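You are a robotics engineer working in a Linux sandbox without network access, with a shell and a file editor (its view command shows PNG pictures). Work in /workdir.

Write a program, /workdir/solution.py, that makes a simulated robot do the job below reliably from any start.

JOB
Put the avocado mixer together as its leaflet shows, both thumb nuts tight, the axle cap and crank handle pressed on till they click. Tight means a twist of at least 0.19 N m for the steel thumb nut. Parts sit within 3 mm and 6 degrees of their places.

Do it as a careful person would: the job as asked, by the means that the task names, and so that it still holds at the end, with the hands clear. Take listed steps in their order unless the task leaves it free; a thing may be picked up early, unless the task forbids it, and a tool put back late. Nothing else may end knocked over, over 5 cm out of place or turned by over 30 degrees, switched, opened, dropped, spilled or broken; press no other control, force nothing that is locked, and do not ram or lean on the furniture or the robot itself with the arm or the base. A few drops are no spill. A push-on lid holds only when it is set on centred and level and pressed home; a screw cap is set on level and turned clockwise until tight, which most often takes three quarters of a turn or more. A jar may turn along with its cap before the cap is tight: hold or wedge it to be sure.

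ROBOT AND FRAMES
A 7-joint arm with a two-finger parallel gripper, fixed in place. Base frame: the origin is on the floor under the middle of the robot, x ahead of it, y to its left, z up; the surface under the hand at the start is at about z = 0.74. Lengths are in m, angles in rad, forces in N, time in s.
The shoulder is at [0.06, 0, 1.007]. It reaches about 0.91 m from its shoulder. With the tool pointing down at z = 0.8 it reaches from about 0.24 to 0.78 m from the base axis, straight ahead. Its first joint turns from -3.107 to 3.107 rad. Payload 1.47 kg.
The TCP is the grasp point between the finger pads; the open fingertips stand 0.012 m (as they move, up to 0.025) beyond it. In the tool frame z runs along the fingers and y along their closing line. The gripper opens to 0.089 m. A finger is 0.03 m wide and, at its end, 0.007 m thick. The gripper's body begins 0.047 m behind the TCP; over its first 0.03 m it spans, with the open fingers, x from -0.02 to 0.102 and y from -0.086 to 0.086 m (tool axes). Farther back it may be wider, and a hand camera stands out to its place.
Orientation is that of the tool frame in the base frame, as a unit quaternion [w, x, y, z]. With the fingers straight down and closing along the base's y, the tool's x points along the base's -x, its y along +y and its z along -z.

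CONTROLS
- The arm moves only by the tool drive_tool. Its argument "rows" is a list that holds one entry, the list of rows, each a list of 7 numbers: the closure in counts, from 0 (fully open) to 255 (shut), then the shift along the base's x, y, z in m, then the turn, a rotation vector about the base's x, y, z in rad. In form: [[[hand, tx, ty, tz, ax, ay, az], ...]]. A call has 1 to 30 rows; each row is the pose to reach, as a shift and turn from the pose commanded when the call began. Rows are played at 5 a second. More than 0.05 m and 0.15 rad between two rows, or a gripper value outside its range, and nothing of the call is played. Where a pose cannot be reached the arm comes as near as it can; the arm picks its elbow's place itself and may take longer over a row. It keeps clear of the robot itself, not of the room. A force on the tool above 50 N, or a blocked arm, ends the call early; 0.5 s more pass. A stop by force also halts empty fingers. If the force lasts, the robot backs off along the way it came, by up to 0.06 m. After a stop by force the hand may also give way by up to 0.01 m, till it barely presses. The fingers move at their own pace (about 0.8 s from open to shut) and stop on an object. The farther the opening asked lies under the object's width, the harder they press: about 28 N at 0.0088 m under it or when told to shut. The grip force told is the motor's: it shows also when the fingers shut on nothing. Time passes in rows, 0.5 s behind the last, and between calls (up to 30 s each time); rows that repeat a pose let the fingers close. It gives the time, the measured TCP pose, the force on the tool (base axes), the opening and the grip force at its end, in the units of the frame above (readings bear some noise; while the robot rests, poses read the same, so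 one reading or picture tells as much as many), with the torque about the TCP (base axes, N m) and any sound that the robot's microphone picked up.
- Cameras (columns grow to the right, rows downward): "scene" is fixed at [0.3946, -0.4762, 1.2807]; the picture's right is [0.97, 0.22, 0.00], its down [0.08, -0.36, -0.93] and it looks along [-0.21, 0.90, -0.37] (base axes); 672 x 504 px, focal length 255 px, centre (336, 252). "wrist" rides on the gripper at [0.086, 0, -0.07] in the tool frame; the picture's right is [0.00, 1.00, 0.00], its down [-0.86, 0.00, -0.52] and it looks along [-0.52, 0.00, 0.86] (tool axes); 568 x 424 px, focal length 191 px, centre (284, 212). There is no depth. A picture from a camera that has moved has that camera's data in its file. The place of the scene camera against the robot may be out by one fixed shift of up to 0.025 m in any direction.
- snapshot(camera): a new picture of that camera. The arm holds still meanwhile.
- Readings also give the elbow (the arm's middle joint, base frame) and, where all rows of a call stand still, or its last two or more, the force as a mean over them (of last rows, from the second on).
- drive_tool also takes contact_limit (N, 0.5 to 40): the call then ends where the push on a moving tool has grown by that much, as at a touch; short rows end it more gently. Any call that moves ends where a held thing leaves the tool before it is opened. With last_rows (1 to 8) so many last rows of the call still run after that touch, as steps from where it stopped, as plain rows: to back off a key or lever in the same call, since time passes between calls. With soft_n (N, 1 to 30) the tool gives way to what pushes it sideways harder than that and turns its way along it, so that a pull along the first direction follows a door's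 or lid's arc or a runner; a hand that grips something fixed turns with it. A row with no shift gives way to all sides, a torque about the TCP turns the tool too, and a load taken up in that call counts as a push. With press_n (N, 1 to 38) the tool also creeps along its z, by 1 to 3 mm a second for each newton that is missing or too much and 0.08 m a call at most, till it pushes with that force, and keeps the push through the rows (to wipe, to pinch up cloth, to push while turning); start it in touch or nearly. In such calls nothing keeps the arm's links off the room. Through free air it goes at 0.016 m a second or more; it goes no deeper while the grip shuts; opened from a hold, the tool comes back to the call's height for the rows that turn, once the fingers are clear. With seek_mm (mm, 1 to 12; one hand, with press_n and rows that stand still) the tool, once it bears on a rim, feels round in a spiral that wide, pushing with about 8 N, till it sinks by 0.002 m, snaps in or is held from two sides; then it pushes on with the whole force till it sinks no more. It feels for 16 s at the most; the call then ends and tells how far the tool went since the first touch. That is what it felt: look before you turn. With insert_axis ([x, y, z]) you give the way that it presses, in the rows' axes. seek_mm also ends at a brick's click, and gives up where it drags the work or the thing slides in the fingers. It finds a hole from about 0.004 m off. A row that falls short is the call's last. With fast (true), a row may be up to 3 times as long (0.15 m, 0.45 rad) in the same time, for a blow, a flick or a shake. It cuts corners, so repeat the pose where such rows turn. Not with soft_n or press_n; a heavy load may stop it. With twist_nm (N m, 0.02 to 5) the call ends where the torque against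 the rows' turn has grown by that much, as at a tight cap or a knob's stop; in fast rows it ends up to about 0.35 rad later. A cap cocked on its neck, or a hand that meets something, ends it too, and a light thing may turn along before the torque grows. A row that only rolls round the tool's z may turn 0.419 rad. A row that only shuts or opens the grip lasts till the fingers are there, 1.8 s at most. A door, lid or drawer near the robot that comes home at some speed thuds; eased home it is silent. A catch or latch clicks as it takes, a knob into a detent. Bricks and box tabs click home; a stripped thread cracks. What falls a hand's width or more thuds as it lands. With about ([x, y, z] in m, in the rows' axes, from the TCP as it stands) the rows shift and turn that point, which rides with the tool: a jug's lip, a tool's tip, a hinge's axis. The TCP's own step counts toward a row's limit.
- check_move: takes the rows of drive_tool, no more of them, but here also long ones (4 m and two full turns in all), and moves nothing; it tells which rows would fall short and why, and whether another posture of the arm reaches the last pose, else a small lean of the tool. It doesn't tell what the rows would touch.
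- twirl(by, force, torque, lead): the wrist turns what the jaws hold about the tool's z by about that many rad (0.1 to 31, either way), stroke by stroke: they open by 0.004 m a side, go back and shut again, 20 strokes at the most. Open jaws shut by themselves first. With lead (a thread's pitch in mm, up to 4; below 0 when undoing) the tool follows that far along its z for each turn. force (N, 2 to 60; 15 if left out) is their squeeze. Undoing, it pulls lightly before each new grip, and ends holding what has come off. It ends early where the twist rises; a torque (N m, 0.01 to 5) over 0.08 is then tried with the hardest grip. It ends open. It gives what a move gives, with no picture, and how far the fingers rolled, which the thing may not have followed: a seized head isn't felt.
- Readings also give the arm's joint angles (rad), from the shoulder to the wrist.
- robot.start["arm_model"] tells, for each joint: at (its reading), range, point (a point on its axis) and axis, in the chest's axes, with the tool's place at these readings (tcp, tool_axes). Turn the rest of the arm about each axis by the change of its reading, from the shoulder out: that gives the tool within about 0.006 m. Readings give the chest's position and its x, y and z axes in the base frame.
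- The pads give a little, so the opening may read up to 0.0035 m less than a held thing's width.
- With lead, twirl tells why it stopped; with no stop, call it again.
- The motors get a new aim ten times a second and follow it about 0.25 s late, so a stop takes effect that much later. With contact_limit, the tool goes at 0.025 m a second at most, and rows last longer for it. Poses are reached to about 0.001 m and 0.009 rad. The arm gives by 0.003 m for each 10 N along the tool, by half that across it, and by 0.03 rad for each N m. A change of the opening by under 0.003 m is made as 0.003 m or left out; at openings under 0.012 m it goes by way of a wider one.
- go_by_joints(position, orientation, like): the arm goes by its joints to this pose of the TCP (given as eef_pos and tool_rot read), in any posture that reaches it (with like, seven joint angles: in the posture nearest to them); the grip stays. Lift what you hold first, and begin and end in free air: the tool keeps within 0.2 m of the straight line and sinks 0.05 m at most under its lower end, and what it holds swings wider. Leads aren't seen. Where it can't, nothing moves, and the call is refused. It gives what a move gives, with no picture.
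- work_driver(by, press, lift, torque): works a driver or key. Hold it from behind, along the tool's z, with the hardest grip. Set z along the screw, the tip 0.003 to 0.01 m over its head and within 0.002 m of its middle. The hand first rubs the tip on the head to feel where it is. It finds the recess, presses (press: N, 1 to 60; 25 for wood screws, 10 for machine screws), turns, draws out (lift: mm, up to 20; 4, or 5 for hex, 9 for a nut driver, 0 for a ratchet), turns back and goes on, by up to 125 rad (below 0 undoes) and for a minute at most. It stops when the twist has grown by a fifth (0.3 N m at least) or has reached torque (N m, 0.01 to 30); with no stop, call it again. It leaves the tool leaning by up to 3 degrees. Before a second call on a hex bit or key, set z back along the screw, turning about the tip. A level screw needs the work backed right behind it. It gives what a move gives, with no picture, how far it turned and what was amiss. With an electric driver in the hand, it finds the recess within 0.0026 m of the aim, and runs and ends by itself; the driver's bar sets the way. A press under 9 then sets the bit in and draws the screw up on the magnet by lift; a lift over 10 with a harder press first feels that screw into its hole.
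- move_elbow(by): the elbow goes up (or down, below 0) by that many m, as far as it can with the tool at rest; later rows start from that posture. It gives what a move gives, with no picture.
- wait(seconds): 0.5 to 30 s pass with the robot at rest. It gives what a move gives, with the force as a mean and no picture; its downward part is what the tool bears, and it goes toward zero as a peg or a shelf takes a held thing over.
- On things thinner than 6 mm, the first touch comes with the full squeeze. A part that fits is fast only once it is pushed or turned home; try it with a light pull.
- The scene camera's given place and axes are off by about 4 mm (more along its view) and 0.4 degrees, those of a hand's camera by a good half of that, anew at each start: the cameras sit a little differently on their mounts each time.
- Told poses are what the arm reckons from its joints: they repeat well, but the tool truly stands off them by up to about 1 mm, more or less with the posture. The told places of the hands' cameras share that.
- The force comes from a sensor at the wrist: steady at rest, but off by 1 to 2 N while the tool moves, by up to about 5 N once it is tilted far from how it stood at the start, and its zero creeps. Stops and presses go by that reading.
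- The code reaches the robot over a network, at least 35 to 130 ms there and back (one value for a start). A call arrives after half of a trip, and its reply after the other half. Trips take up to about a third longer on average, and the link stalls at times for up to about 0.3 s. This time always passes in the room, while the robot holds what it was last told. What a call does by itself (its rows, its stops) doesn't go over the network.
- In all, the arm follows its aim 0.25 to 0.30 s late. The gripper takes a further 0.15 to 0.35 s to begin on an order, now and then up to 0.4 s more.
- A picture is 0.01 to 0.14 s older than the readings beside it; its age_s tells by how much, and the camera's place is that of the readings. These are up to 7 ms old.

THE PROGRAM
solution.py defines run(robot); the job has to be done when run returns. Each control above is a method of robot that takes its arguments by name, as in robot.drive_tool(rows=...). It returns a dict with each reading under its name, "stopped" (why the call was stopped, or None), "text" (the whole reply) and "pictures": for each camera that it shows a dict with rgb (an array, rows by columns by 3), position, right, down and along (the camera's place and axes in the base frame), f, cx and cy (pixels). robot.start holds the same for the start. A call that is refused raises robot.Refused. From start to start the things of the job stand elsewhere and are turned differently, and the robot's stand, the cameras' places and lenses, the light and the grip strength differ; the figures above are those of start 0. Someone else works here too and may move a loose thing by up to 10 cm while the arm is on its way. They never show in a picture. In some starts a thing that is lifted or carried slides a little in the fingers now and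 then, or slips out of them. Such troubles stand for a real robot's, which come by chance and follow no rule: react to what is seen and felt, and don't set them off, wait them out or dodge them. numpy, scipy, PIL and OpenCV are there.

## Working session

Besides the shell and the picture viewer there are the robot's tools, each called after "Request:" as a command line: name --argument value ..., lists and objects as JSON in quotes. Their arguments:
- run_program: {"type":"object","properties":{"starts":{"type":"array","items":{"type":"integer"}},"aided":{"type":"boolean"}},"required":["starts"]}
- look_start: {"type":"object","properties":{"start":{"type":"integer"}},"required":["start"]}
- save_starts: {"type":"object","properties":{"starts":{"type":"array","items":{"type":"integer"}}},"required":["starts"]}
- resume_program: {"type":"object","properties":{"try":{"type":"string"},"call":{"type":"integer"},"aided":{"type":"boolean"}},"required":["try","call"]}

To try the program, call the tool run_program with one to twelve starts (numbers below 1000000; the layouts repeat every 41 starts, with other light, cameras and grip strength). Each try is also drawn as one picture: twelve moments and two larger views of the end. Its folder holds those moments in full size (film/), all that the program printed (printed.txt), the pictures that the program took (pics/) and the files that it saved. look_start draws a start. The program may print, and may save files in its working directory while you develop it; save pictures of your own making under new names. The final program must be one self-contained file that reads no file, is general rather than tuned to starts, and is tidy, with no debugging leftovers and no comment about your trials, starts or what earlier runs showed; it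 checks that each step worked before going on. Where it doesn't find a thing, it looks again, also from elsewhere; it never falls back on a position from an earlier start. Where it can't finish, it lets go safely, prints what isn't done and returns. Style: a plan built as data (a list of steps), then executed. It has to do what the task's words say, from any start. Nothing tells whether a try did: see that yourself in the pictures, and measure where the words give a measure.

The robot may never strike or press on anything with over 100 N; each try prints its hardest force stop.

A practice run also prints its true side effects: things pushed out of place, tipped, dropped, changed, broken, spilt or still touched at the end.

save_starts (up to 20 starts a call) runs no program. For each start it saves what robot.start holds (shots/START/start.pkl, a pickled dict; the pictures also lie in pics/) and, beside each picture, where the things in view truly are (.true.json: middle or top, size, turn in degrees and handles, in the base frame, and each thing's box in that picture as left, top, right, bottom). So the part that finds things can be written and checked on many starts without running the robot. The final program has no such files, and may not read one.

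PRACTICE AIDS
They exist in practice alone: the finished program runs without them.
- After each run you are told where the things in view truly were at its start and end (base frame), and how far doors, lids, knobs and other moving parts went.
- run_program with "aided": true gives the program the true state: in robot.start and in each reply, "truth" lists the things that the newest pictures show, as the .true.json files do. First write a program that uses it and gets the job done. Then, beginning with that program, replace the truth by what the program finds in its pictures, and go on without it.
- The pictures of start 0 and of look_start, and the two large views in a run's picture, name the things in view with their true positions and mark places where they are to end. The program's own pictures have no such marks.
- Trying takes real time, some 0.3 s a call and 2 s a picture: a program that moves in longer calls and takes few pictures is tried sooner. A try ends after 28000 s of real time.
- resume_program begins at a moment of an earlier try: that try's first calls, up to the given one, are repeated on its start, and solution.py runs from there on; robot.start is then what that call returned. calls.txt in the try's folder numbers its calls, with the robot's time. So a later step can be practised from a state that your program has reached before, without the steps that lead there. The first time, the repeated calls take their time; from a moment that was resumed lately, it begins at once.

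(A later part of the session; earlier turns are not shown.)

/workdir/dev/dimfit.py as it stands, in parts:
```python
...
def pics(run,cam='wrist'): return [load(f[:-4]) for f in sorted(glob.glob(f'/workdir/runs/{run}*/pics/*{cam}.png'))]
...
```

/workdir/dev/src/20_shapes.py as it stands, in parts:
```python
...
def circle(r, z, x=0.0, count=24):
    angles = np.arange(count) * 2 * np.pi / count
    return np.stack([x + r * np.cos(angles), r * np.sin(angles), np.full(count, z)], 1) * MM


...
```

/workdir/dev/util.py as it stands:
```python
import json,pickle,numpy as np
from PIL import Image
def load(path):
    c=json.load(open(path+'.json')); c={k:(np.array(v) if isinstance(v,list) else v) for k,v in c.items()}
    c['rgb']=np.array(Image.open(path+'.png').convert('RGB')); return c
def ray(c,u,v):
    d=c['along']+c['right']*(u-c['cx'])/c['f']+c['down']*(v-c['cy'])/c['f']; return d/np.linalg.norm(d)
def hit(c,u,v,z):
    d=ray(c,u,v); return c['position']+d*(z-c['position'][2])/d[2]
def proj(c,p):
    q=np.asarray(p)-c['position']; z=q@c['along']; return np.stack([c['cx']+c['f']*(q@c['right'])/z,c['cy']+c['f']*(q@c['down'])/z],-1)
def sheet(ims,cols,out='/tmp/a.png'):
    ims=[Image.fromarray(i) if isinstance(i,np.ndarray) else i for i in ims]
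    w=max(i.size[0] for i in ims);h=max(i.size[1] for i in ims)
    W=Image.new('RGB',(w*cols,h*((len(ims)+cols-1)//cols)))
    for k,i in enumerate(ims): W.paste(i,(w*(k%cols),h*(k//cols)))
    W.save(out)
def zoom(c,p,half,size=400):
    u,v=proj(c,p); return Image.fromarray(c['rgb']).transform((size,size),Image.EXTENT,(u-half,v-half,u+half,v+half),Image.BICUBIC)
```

View /tmp/s2.png

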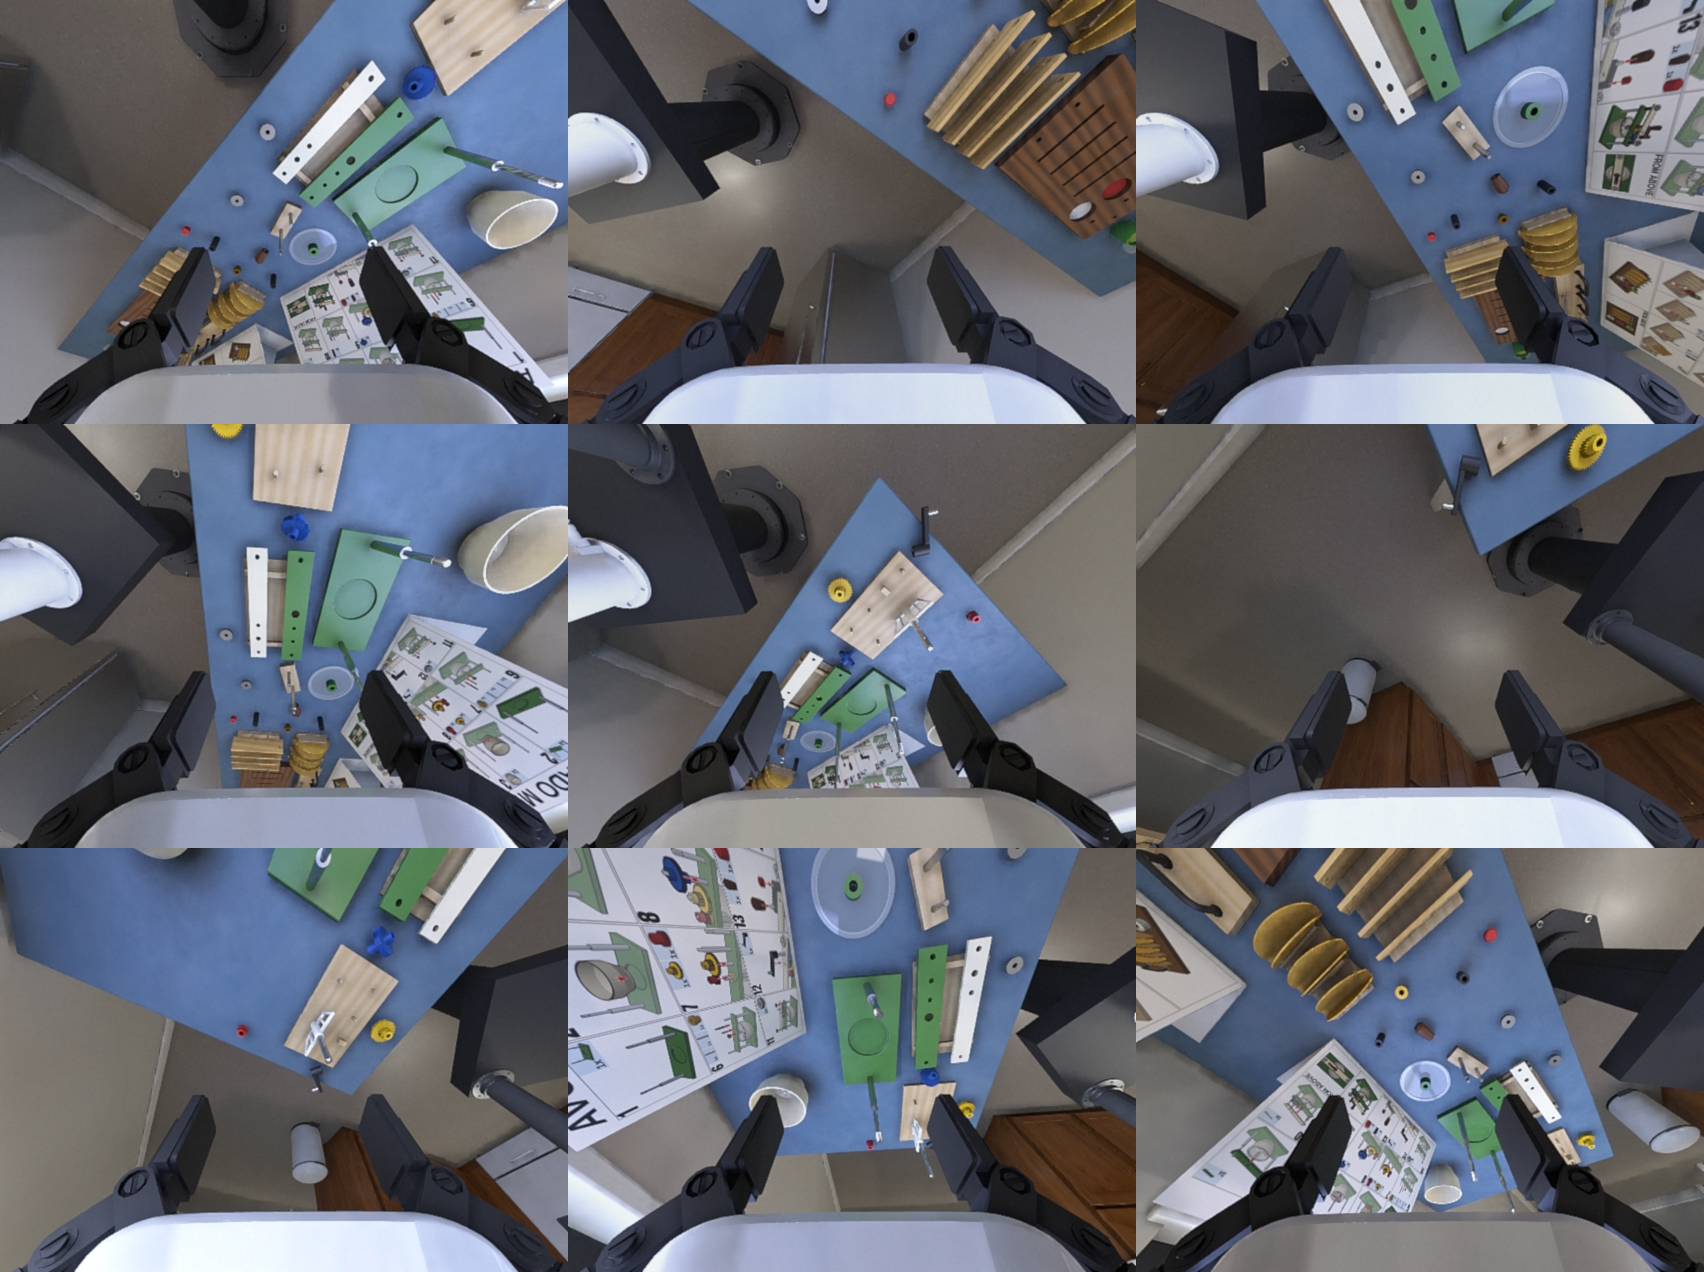

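View /workdir/start0/pics/000_scene.png

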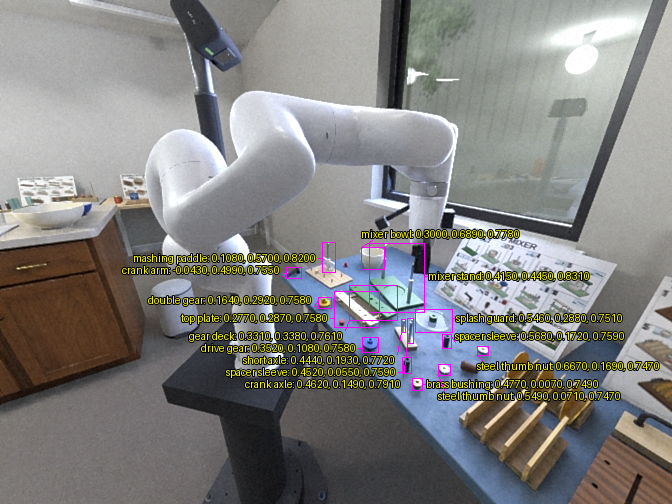

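View /tmp/s16.png

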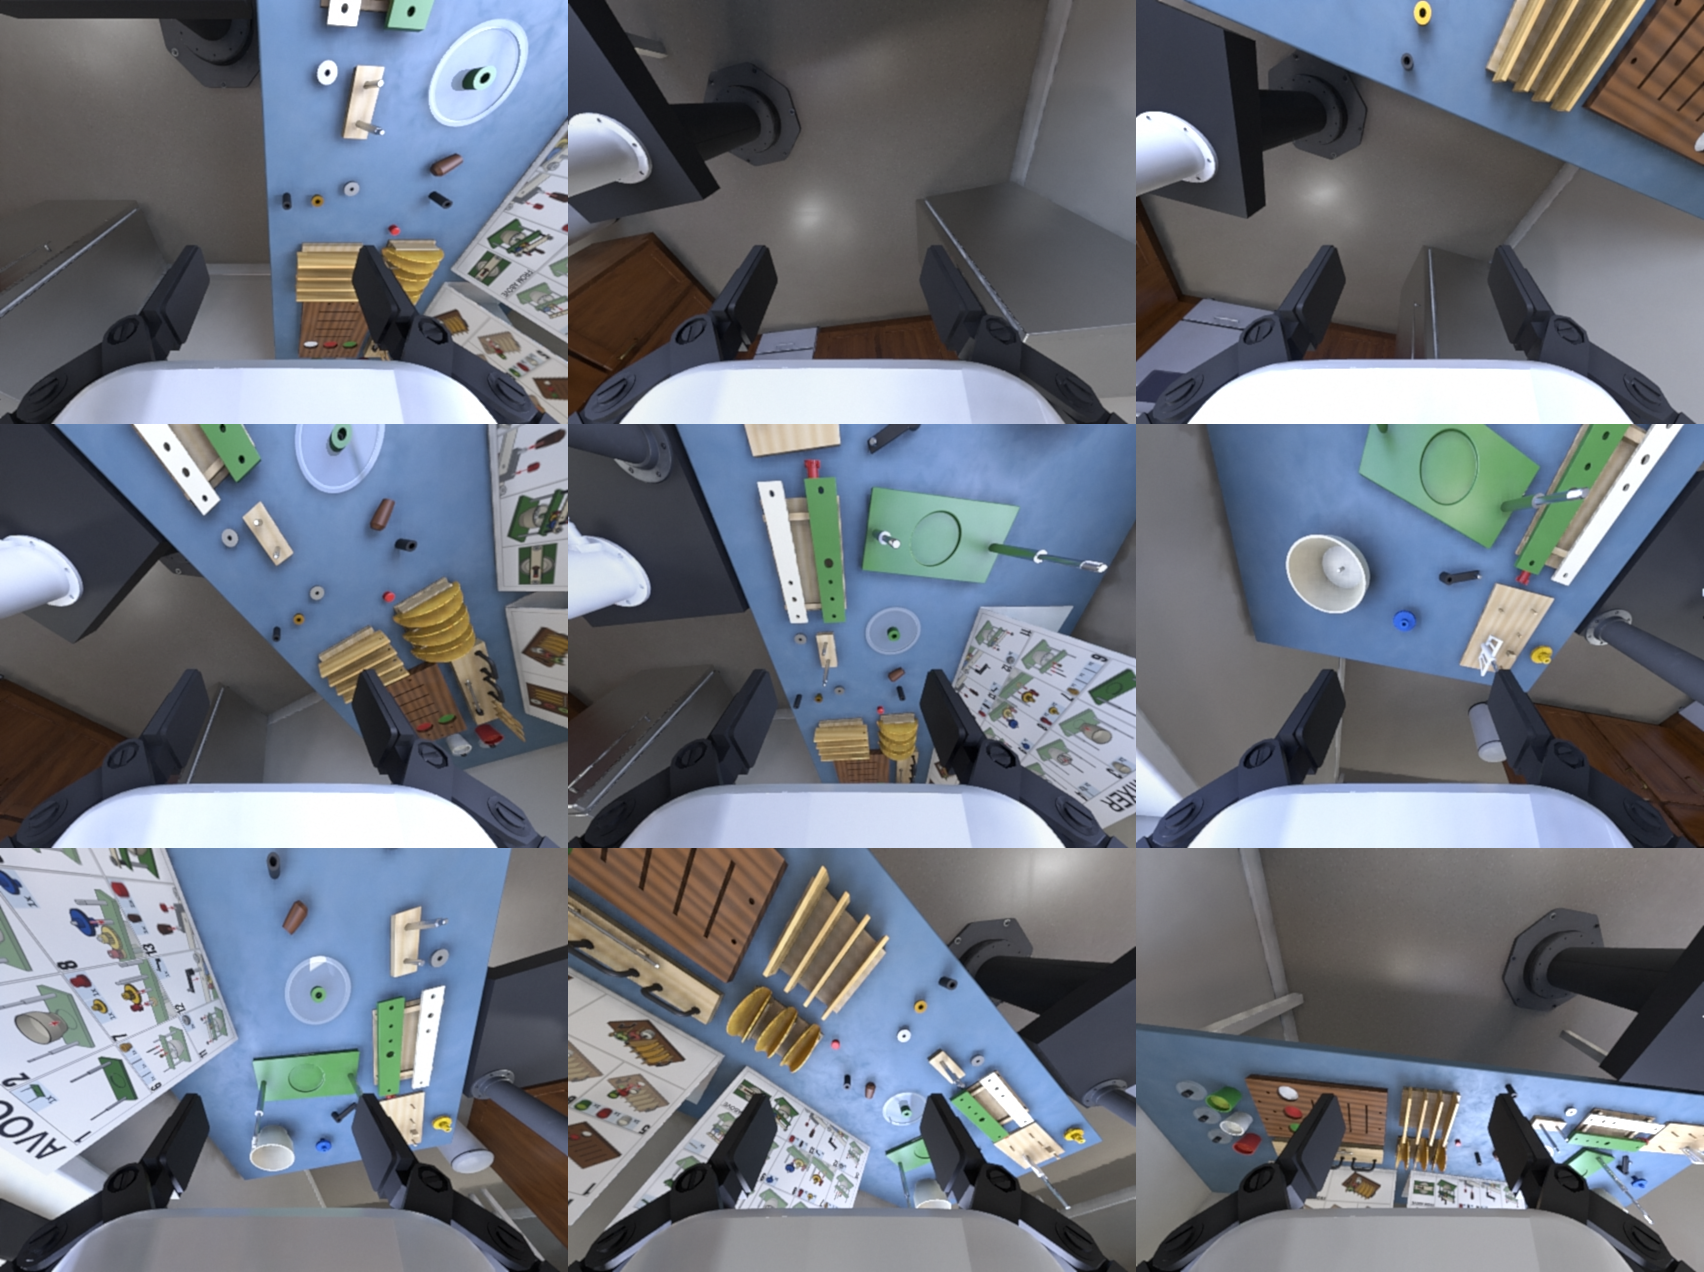

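```bash
cd /workdir; ls pics runs/003_start0/pics runs/004_start0/pics /tmp/*.png | head -80; cat shots/0/pics/000_scene.true.json | head -c 1800
```

```text
/tmp/a.png
/tmp/b.png
/tmp/c.png
/tmp/s16.png
/tmp/s2.png

pics:

runs/003_start0/pics:
000_scene.json
000_scene.png
000_wrist.json
000_wrist.png
003_wrist.json
003_wrist.png

runs/004_start0/pics:
000_scene.json
000_scene.png
000_wrist.json
000_wrist.png
004_wrist.json
004_wrist.png
006_wrist.json
006_wrist.png
008_wrist.json
008_wrist.png
010_wrist.json
010_wrist.png
012_wrist.json
012_wrist.png
015_wrist.json
015_wrist.png
017_wrist.json
017_wrist.png
019_wrist.json
019_wrist.png
023_wrist.json
023_wrist.png
025_wrist.json
025_wrist.png
027_wrist.json
027_wrist.png
{"time_s": 0.0, "things": [{"name": "mixer stand", "centre": [0.415, 0.445, 0.831], "size": [0.232, 0.12, 0.182], "yaw": -59.0, "tilt": 0, "foot_top_z": [0.74, 0.922], "box": [369, 243, 424, 312]}, {"name": "mixer bowl", "centre": [0.3, 0.689, 0.778], "size": [0.116, 0.116, 0.076], "yaw": 84.0, "tilt": 0, "foot_top_z": [0.74, 0.816], "box": [361, 247, 384, 269]}, {"name": "splash guard", "centre": [0.546, 0.288, 0.751], "size": [0.12, 0.12, 0.023], "yaw": -46.0, "tilt": 0, "foot_top_z": [0.74, 0.763], "box": [415, 309, 452, 332]}, {"name": "mashing paddle", "centre": [0.108, 0.57, 0.82], "size": [0.092, 0.016, 0.14], "yaw": -39.0, "tilt": 0, "foot_top_z": [0.75, 0.89], "box": [322, 242, 335, 272]}, {"name": "gear deck", "centre": [0.331, 0.338, 0.761], "size": [0.228, 0.044, 0.012], "yaw": -46.0, "tilt": 0, "foot_top_z": [0.755, 0.767], "box": [349, 285, 397, 320]}, {"name": "top plate", "centre": [0.277, 0.287, 0.758], "size": [0.228, 0.034, 0.006], "yaw": -46.0, "tilt": 0, "foot_top_z": [0.755, 0.761], "box": [334, 291, 379, 327]}, {"name": "short axle",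 "centre": [0.444, 0.193, 0.772], "size": [0.008, 0.008, 0.053], "yaw": -69.0, "tilt": 0, "foot_top_z": [0.746, 0.799], "box": [401, 319, 405, 332]}, {"name": "crank axle", "centre": [0.462, 0.149, 0.791], "size": [0.009, 0.01, 0.091], "yaw": -69.0, "tilt": 0, "foot_top_z": [0.746, 0.837], "box": [407, 318, 413, 343]}, {"name": "brass bushing", "centre": [0.477, 0.007, 0.749], "size": [0.022, 0.022, 0.018], "yaw": -86.0, "tilt": 0, "foot_top_z": [0.74, 0.758], "box": [412, 378, 422, 390]}, {"name": "double gear", "centre": [0.164, 0.292, 0.758], "size": [0.043, 0.043, 0.036], "yaw": -137.0, "tilt": 0, "foot_top_z": [0.74, 0.776], "box": [318, 297, 331, 308]}, {"name": "drive gear", "centre": [0.352, 0.108, 0.758], "siz
```

```bash
cd /workdir/dev; python -c "
from util import *
import glob
fs=sorted(glob.glob(f'/workdir/runs/004_start0/pics/*wrist.png'))[1:]
sheet([Image.open(f) for f in fs],4,f'/tmp/a.png')
"
```

```text
(no output)
```

View /tmp/a.png

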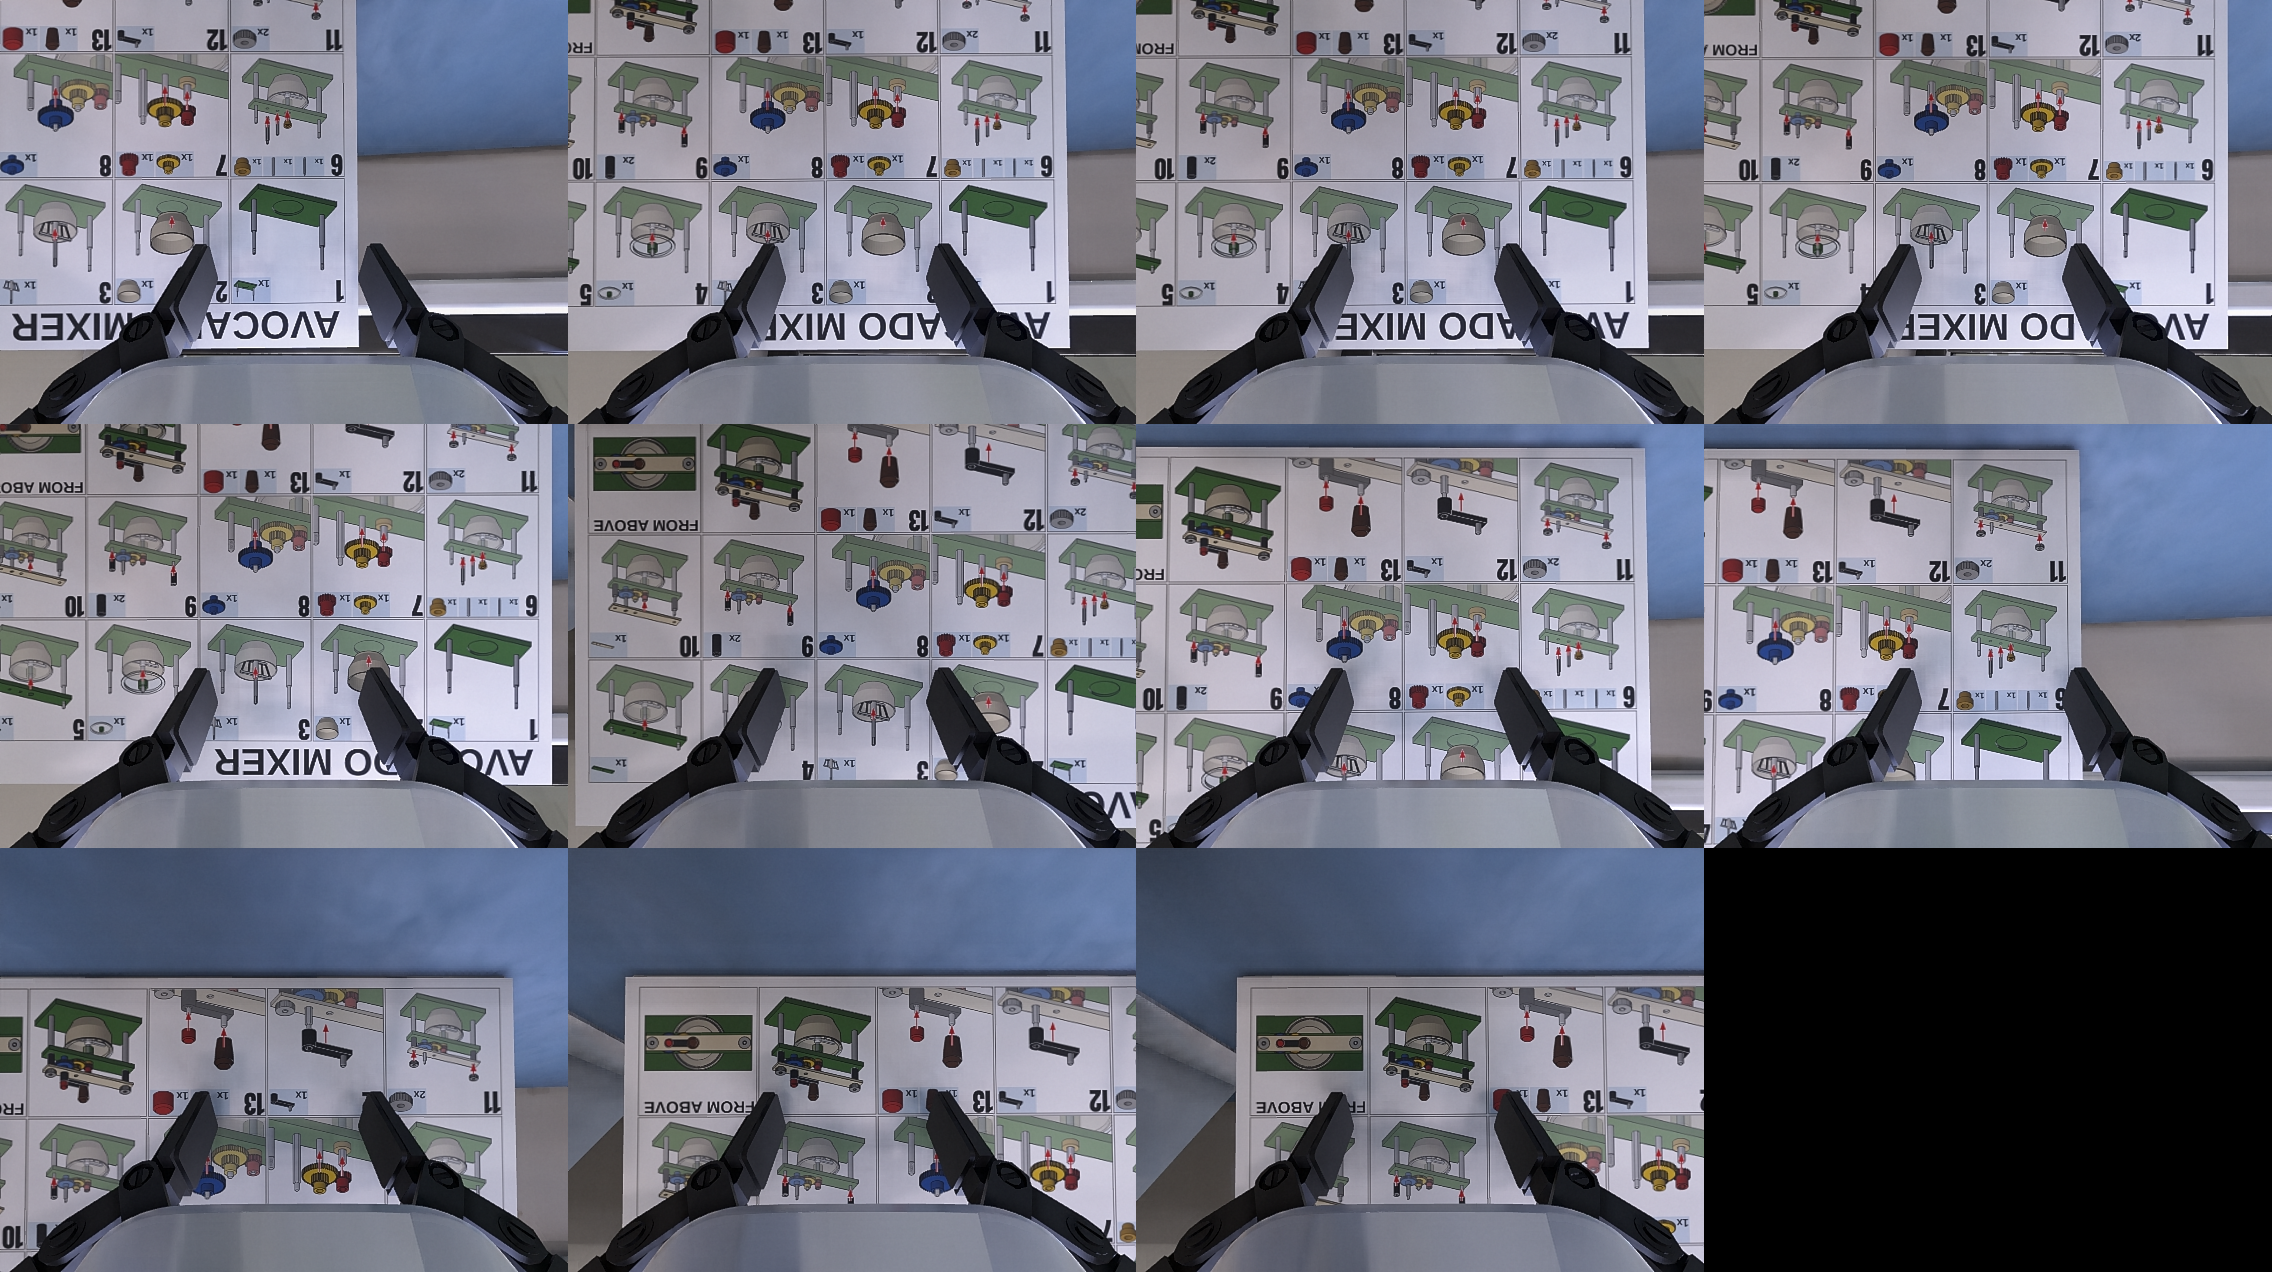

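```bash
cd /workdir/dev; for d in ../runs/009*; do echo $d $(stat -c %y $d/pics/000_wrist.png $d/printed.txt | cut -c12-19); done; cat > lay.py <<'E'
import json,glob,numpy as np,cv2,sys
from util import sheet
ims=[]
for s in range(20):
    T={}
    for f in glob.glob(f'/workdir/shots/{s}/pics/*.true.json'):
        for t in json.load(open(f))['things']: T[(t['name'],tuple(t['centre']))]=t
    im=np.full((400,400,3),255,np.uint8); S=330
    P=lambda x,y:(int(130+(x-.06)*S*1.0),int(330-y*S))
    for r in (.6,.68): cv2.circle(im,P(.06,0),int(r*S),(200,200,200),1)
    cv2.circle(im,P(.06,0),4,(0,0,0),-1)
    col={'stand':(0,140,0),'deck':(0,200,0),'plate':(180,180,120),'bowl':(150,150,150),'guard':(100,200,255),'paddle':(255,0,255),'double':(230,200,0),'drive':(0,0,255),'crank arm':(0,0,0),'small':(255,0,0)}
    out=''
    for t in T.values():
        c=next((v for k,v in col.items() if k in t['name']),(120,80,40)); x,y,z=t['centre']; a=np.radians(t['yaw']); L,W=t['size'][:2]
        if abs(L-W)<.003: cv2.circle(im,P(x,y),max(1,int(L/2*S)),c,1)
        else: cv2.polylines(im,[np.array([P(x+i*L/2*np.cos(a)-j*W/2*np.sin(a),y+i*L/2*np.sin(a)+j*W/2*np.cos(a)) for i,j in((1,1),(1,-1),(-1,-1),(-1,1))])],True,c,1)
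        if 'stand' in t['name']:
            cv2.circle(im,P(x+.1*np.cos(a),y+.1*np.sin(a)),3,c,-1)
            out='%.2f %.2f %.2f'%tuple(np.hypot(x-.06+k*.1*np.cos(a),y+k*.1*np.sin(a)) for k in(-1,0,1))
    cv2.putText(im,f'{s}: {out}',(5,390),0,.5,(0,0,0)); ims.append(im)
sheet(ims,5)
E
python lay.py
```

```text
../runs/009_start1 00:00:00 07:03:38
../runs/009_start11 00:00:00 07:03:38
../runs/009_start16 00:00:00 07:03:47
../runs/009_start2 00:00:00 07:03:48
../runs/009_start3 00:00:00 07:03:38
../runs/009_start4 00:00:00 07:03:48
../runs/009_start5 00:00:00 07:03:54
../runs/009_start8 00:00:00 07:03:39
```

View /tmp/a.png

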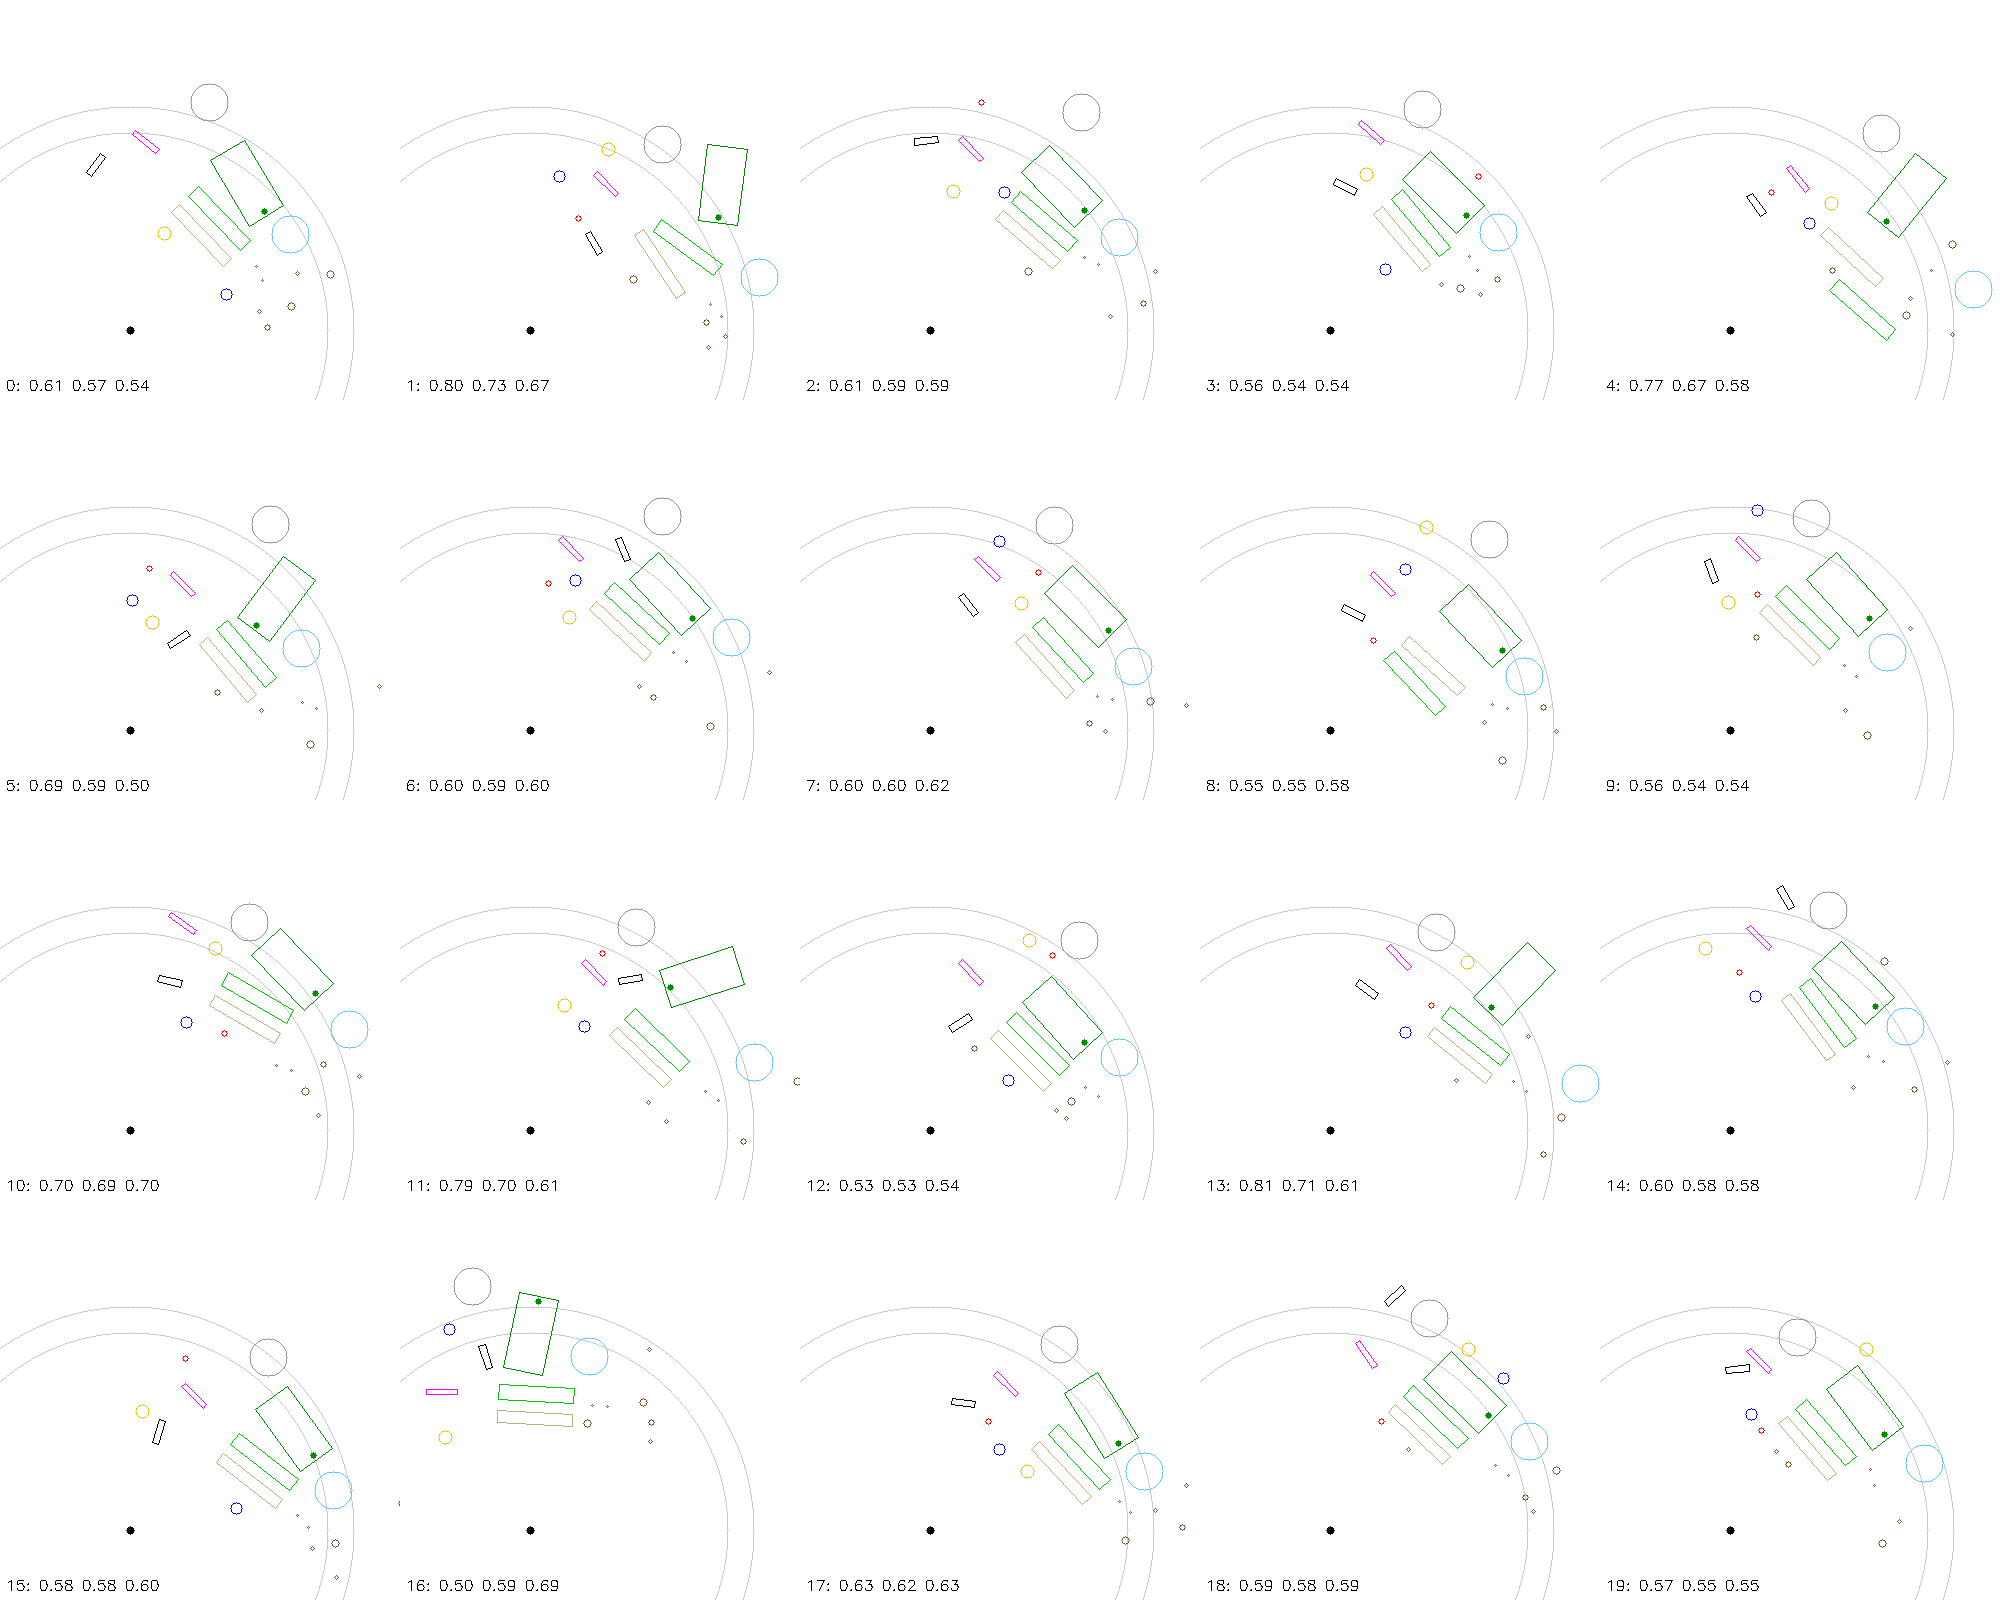

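```bash
cd /workdir/dev; cat > t1.py <<'E'
from dimfit import *
C=pics('006')[1:]
def z(c,p,h):
    im=np.array(zoom(c,p,h,450)).astype(float); return (255*(im/255)**.55).astype(np.uint8)
Z=[z(C[i],(-.02,.525,.765),40) for i in (15,16,17,18)]+[z(C[i],(.352,.108,.776),28) for i in (9,10)]+[z(C[i],(.175,.646,.76),22) for i in (23,24)]+[z(C[i],(.3,.689,.755),60) for i in (25,26)]+[z(C[i],(.108,.57,.77),70) for i in (19,21)]
sheet(Z,4)
E
python t1.py
```

```text
(no output)
```

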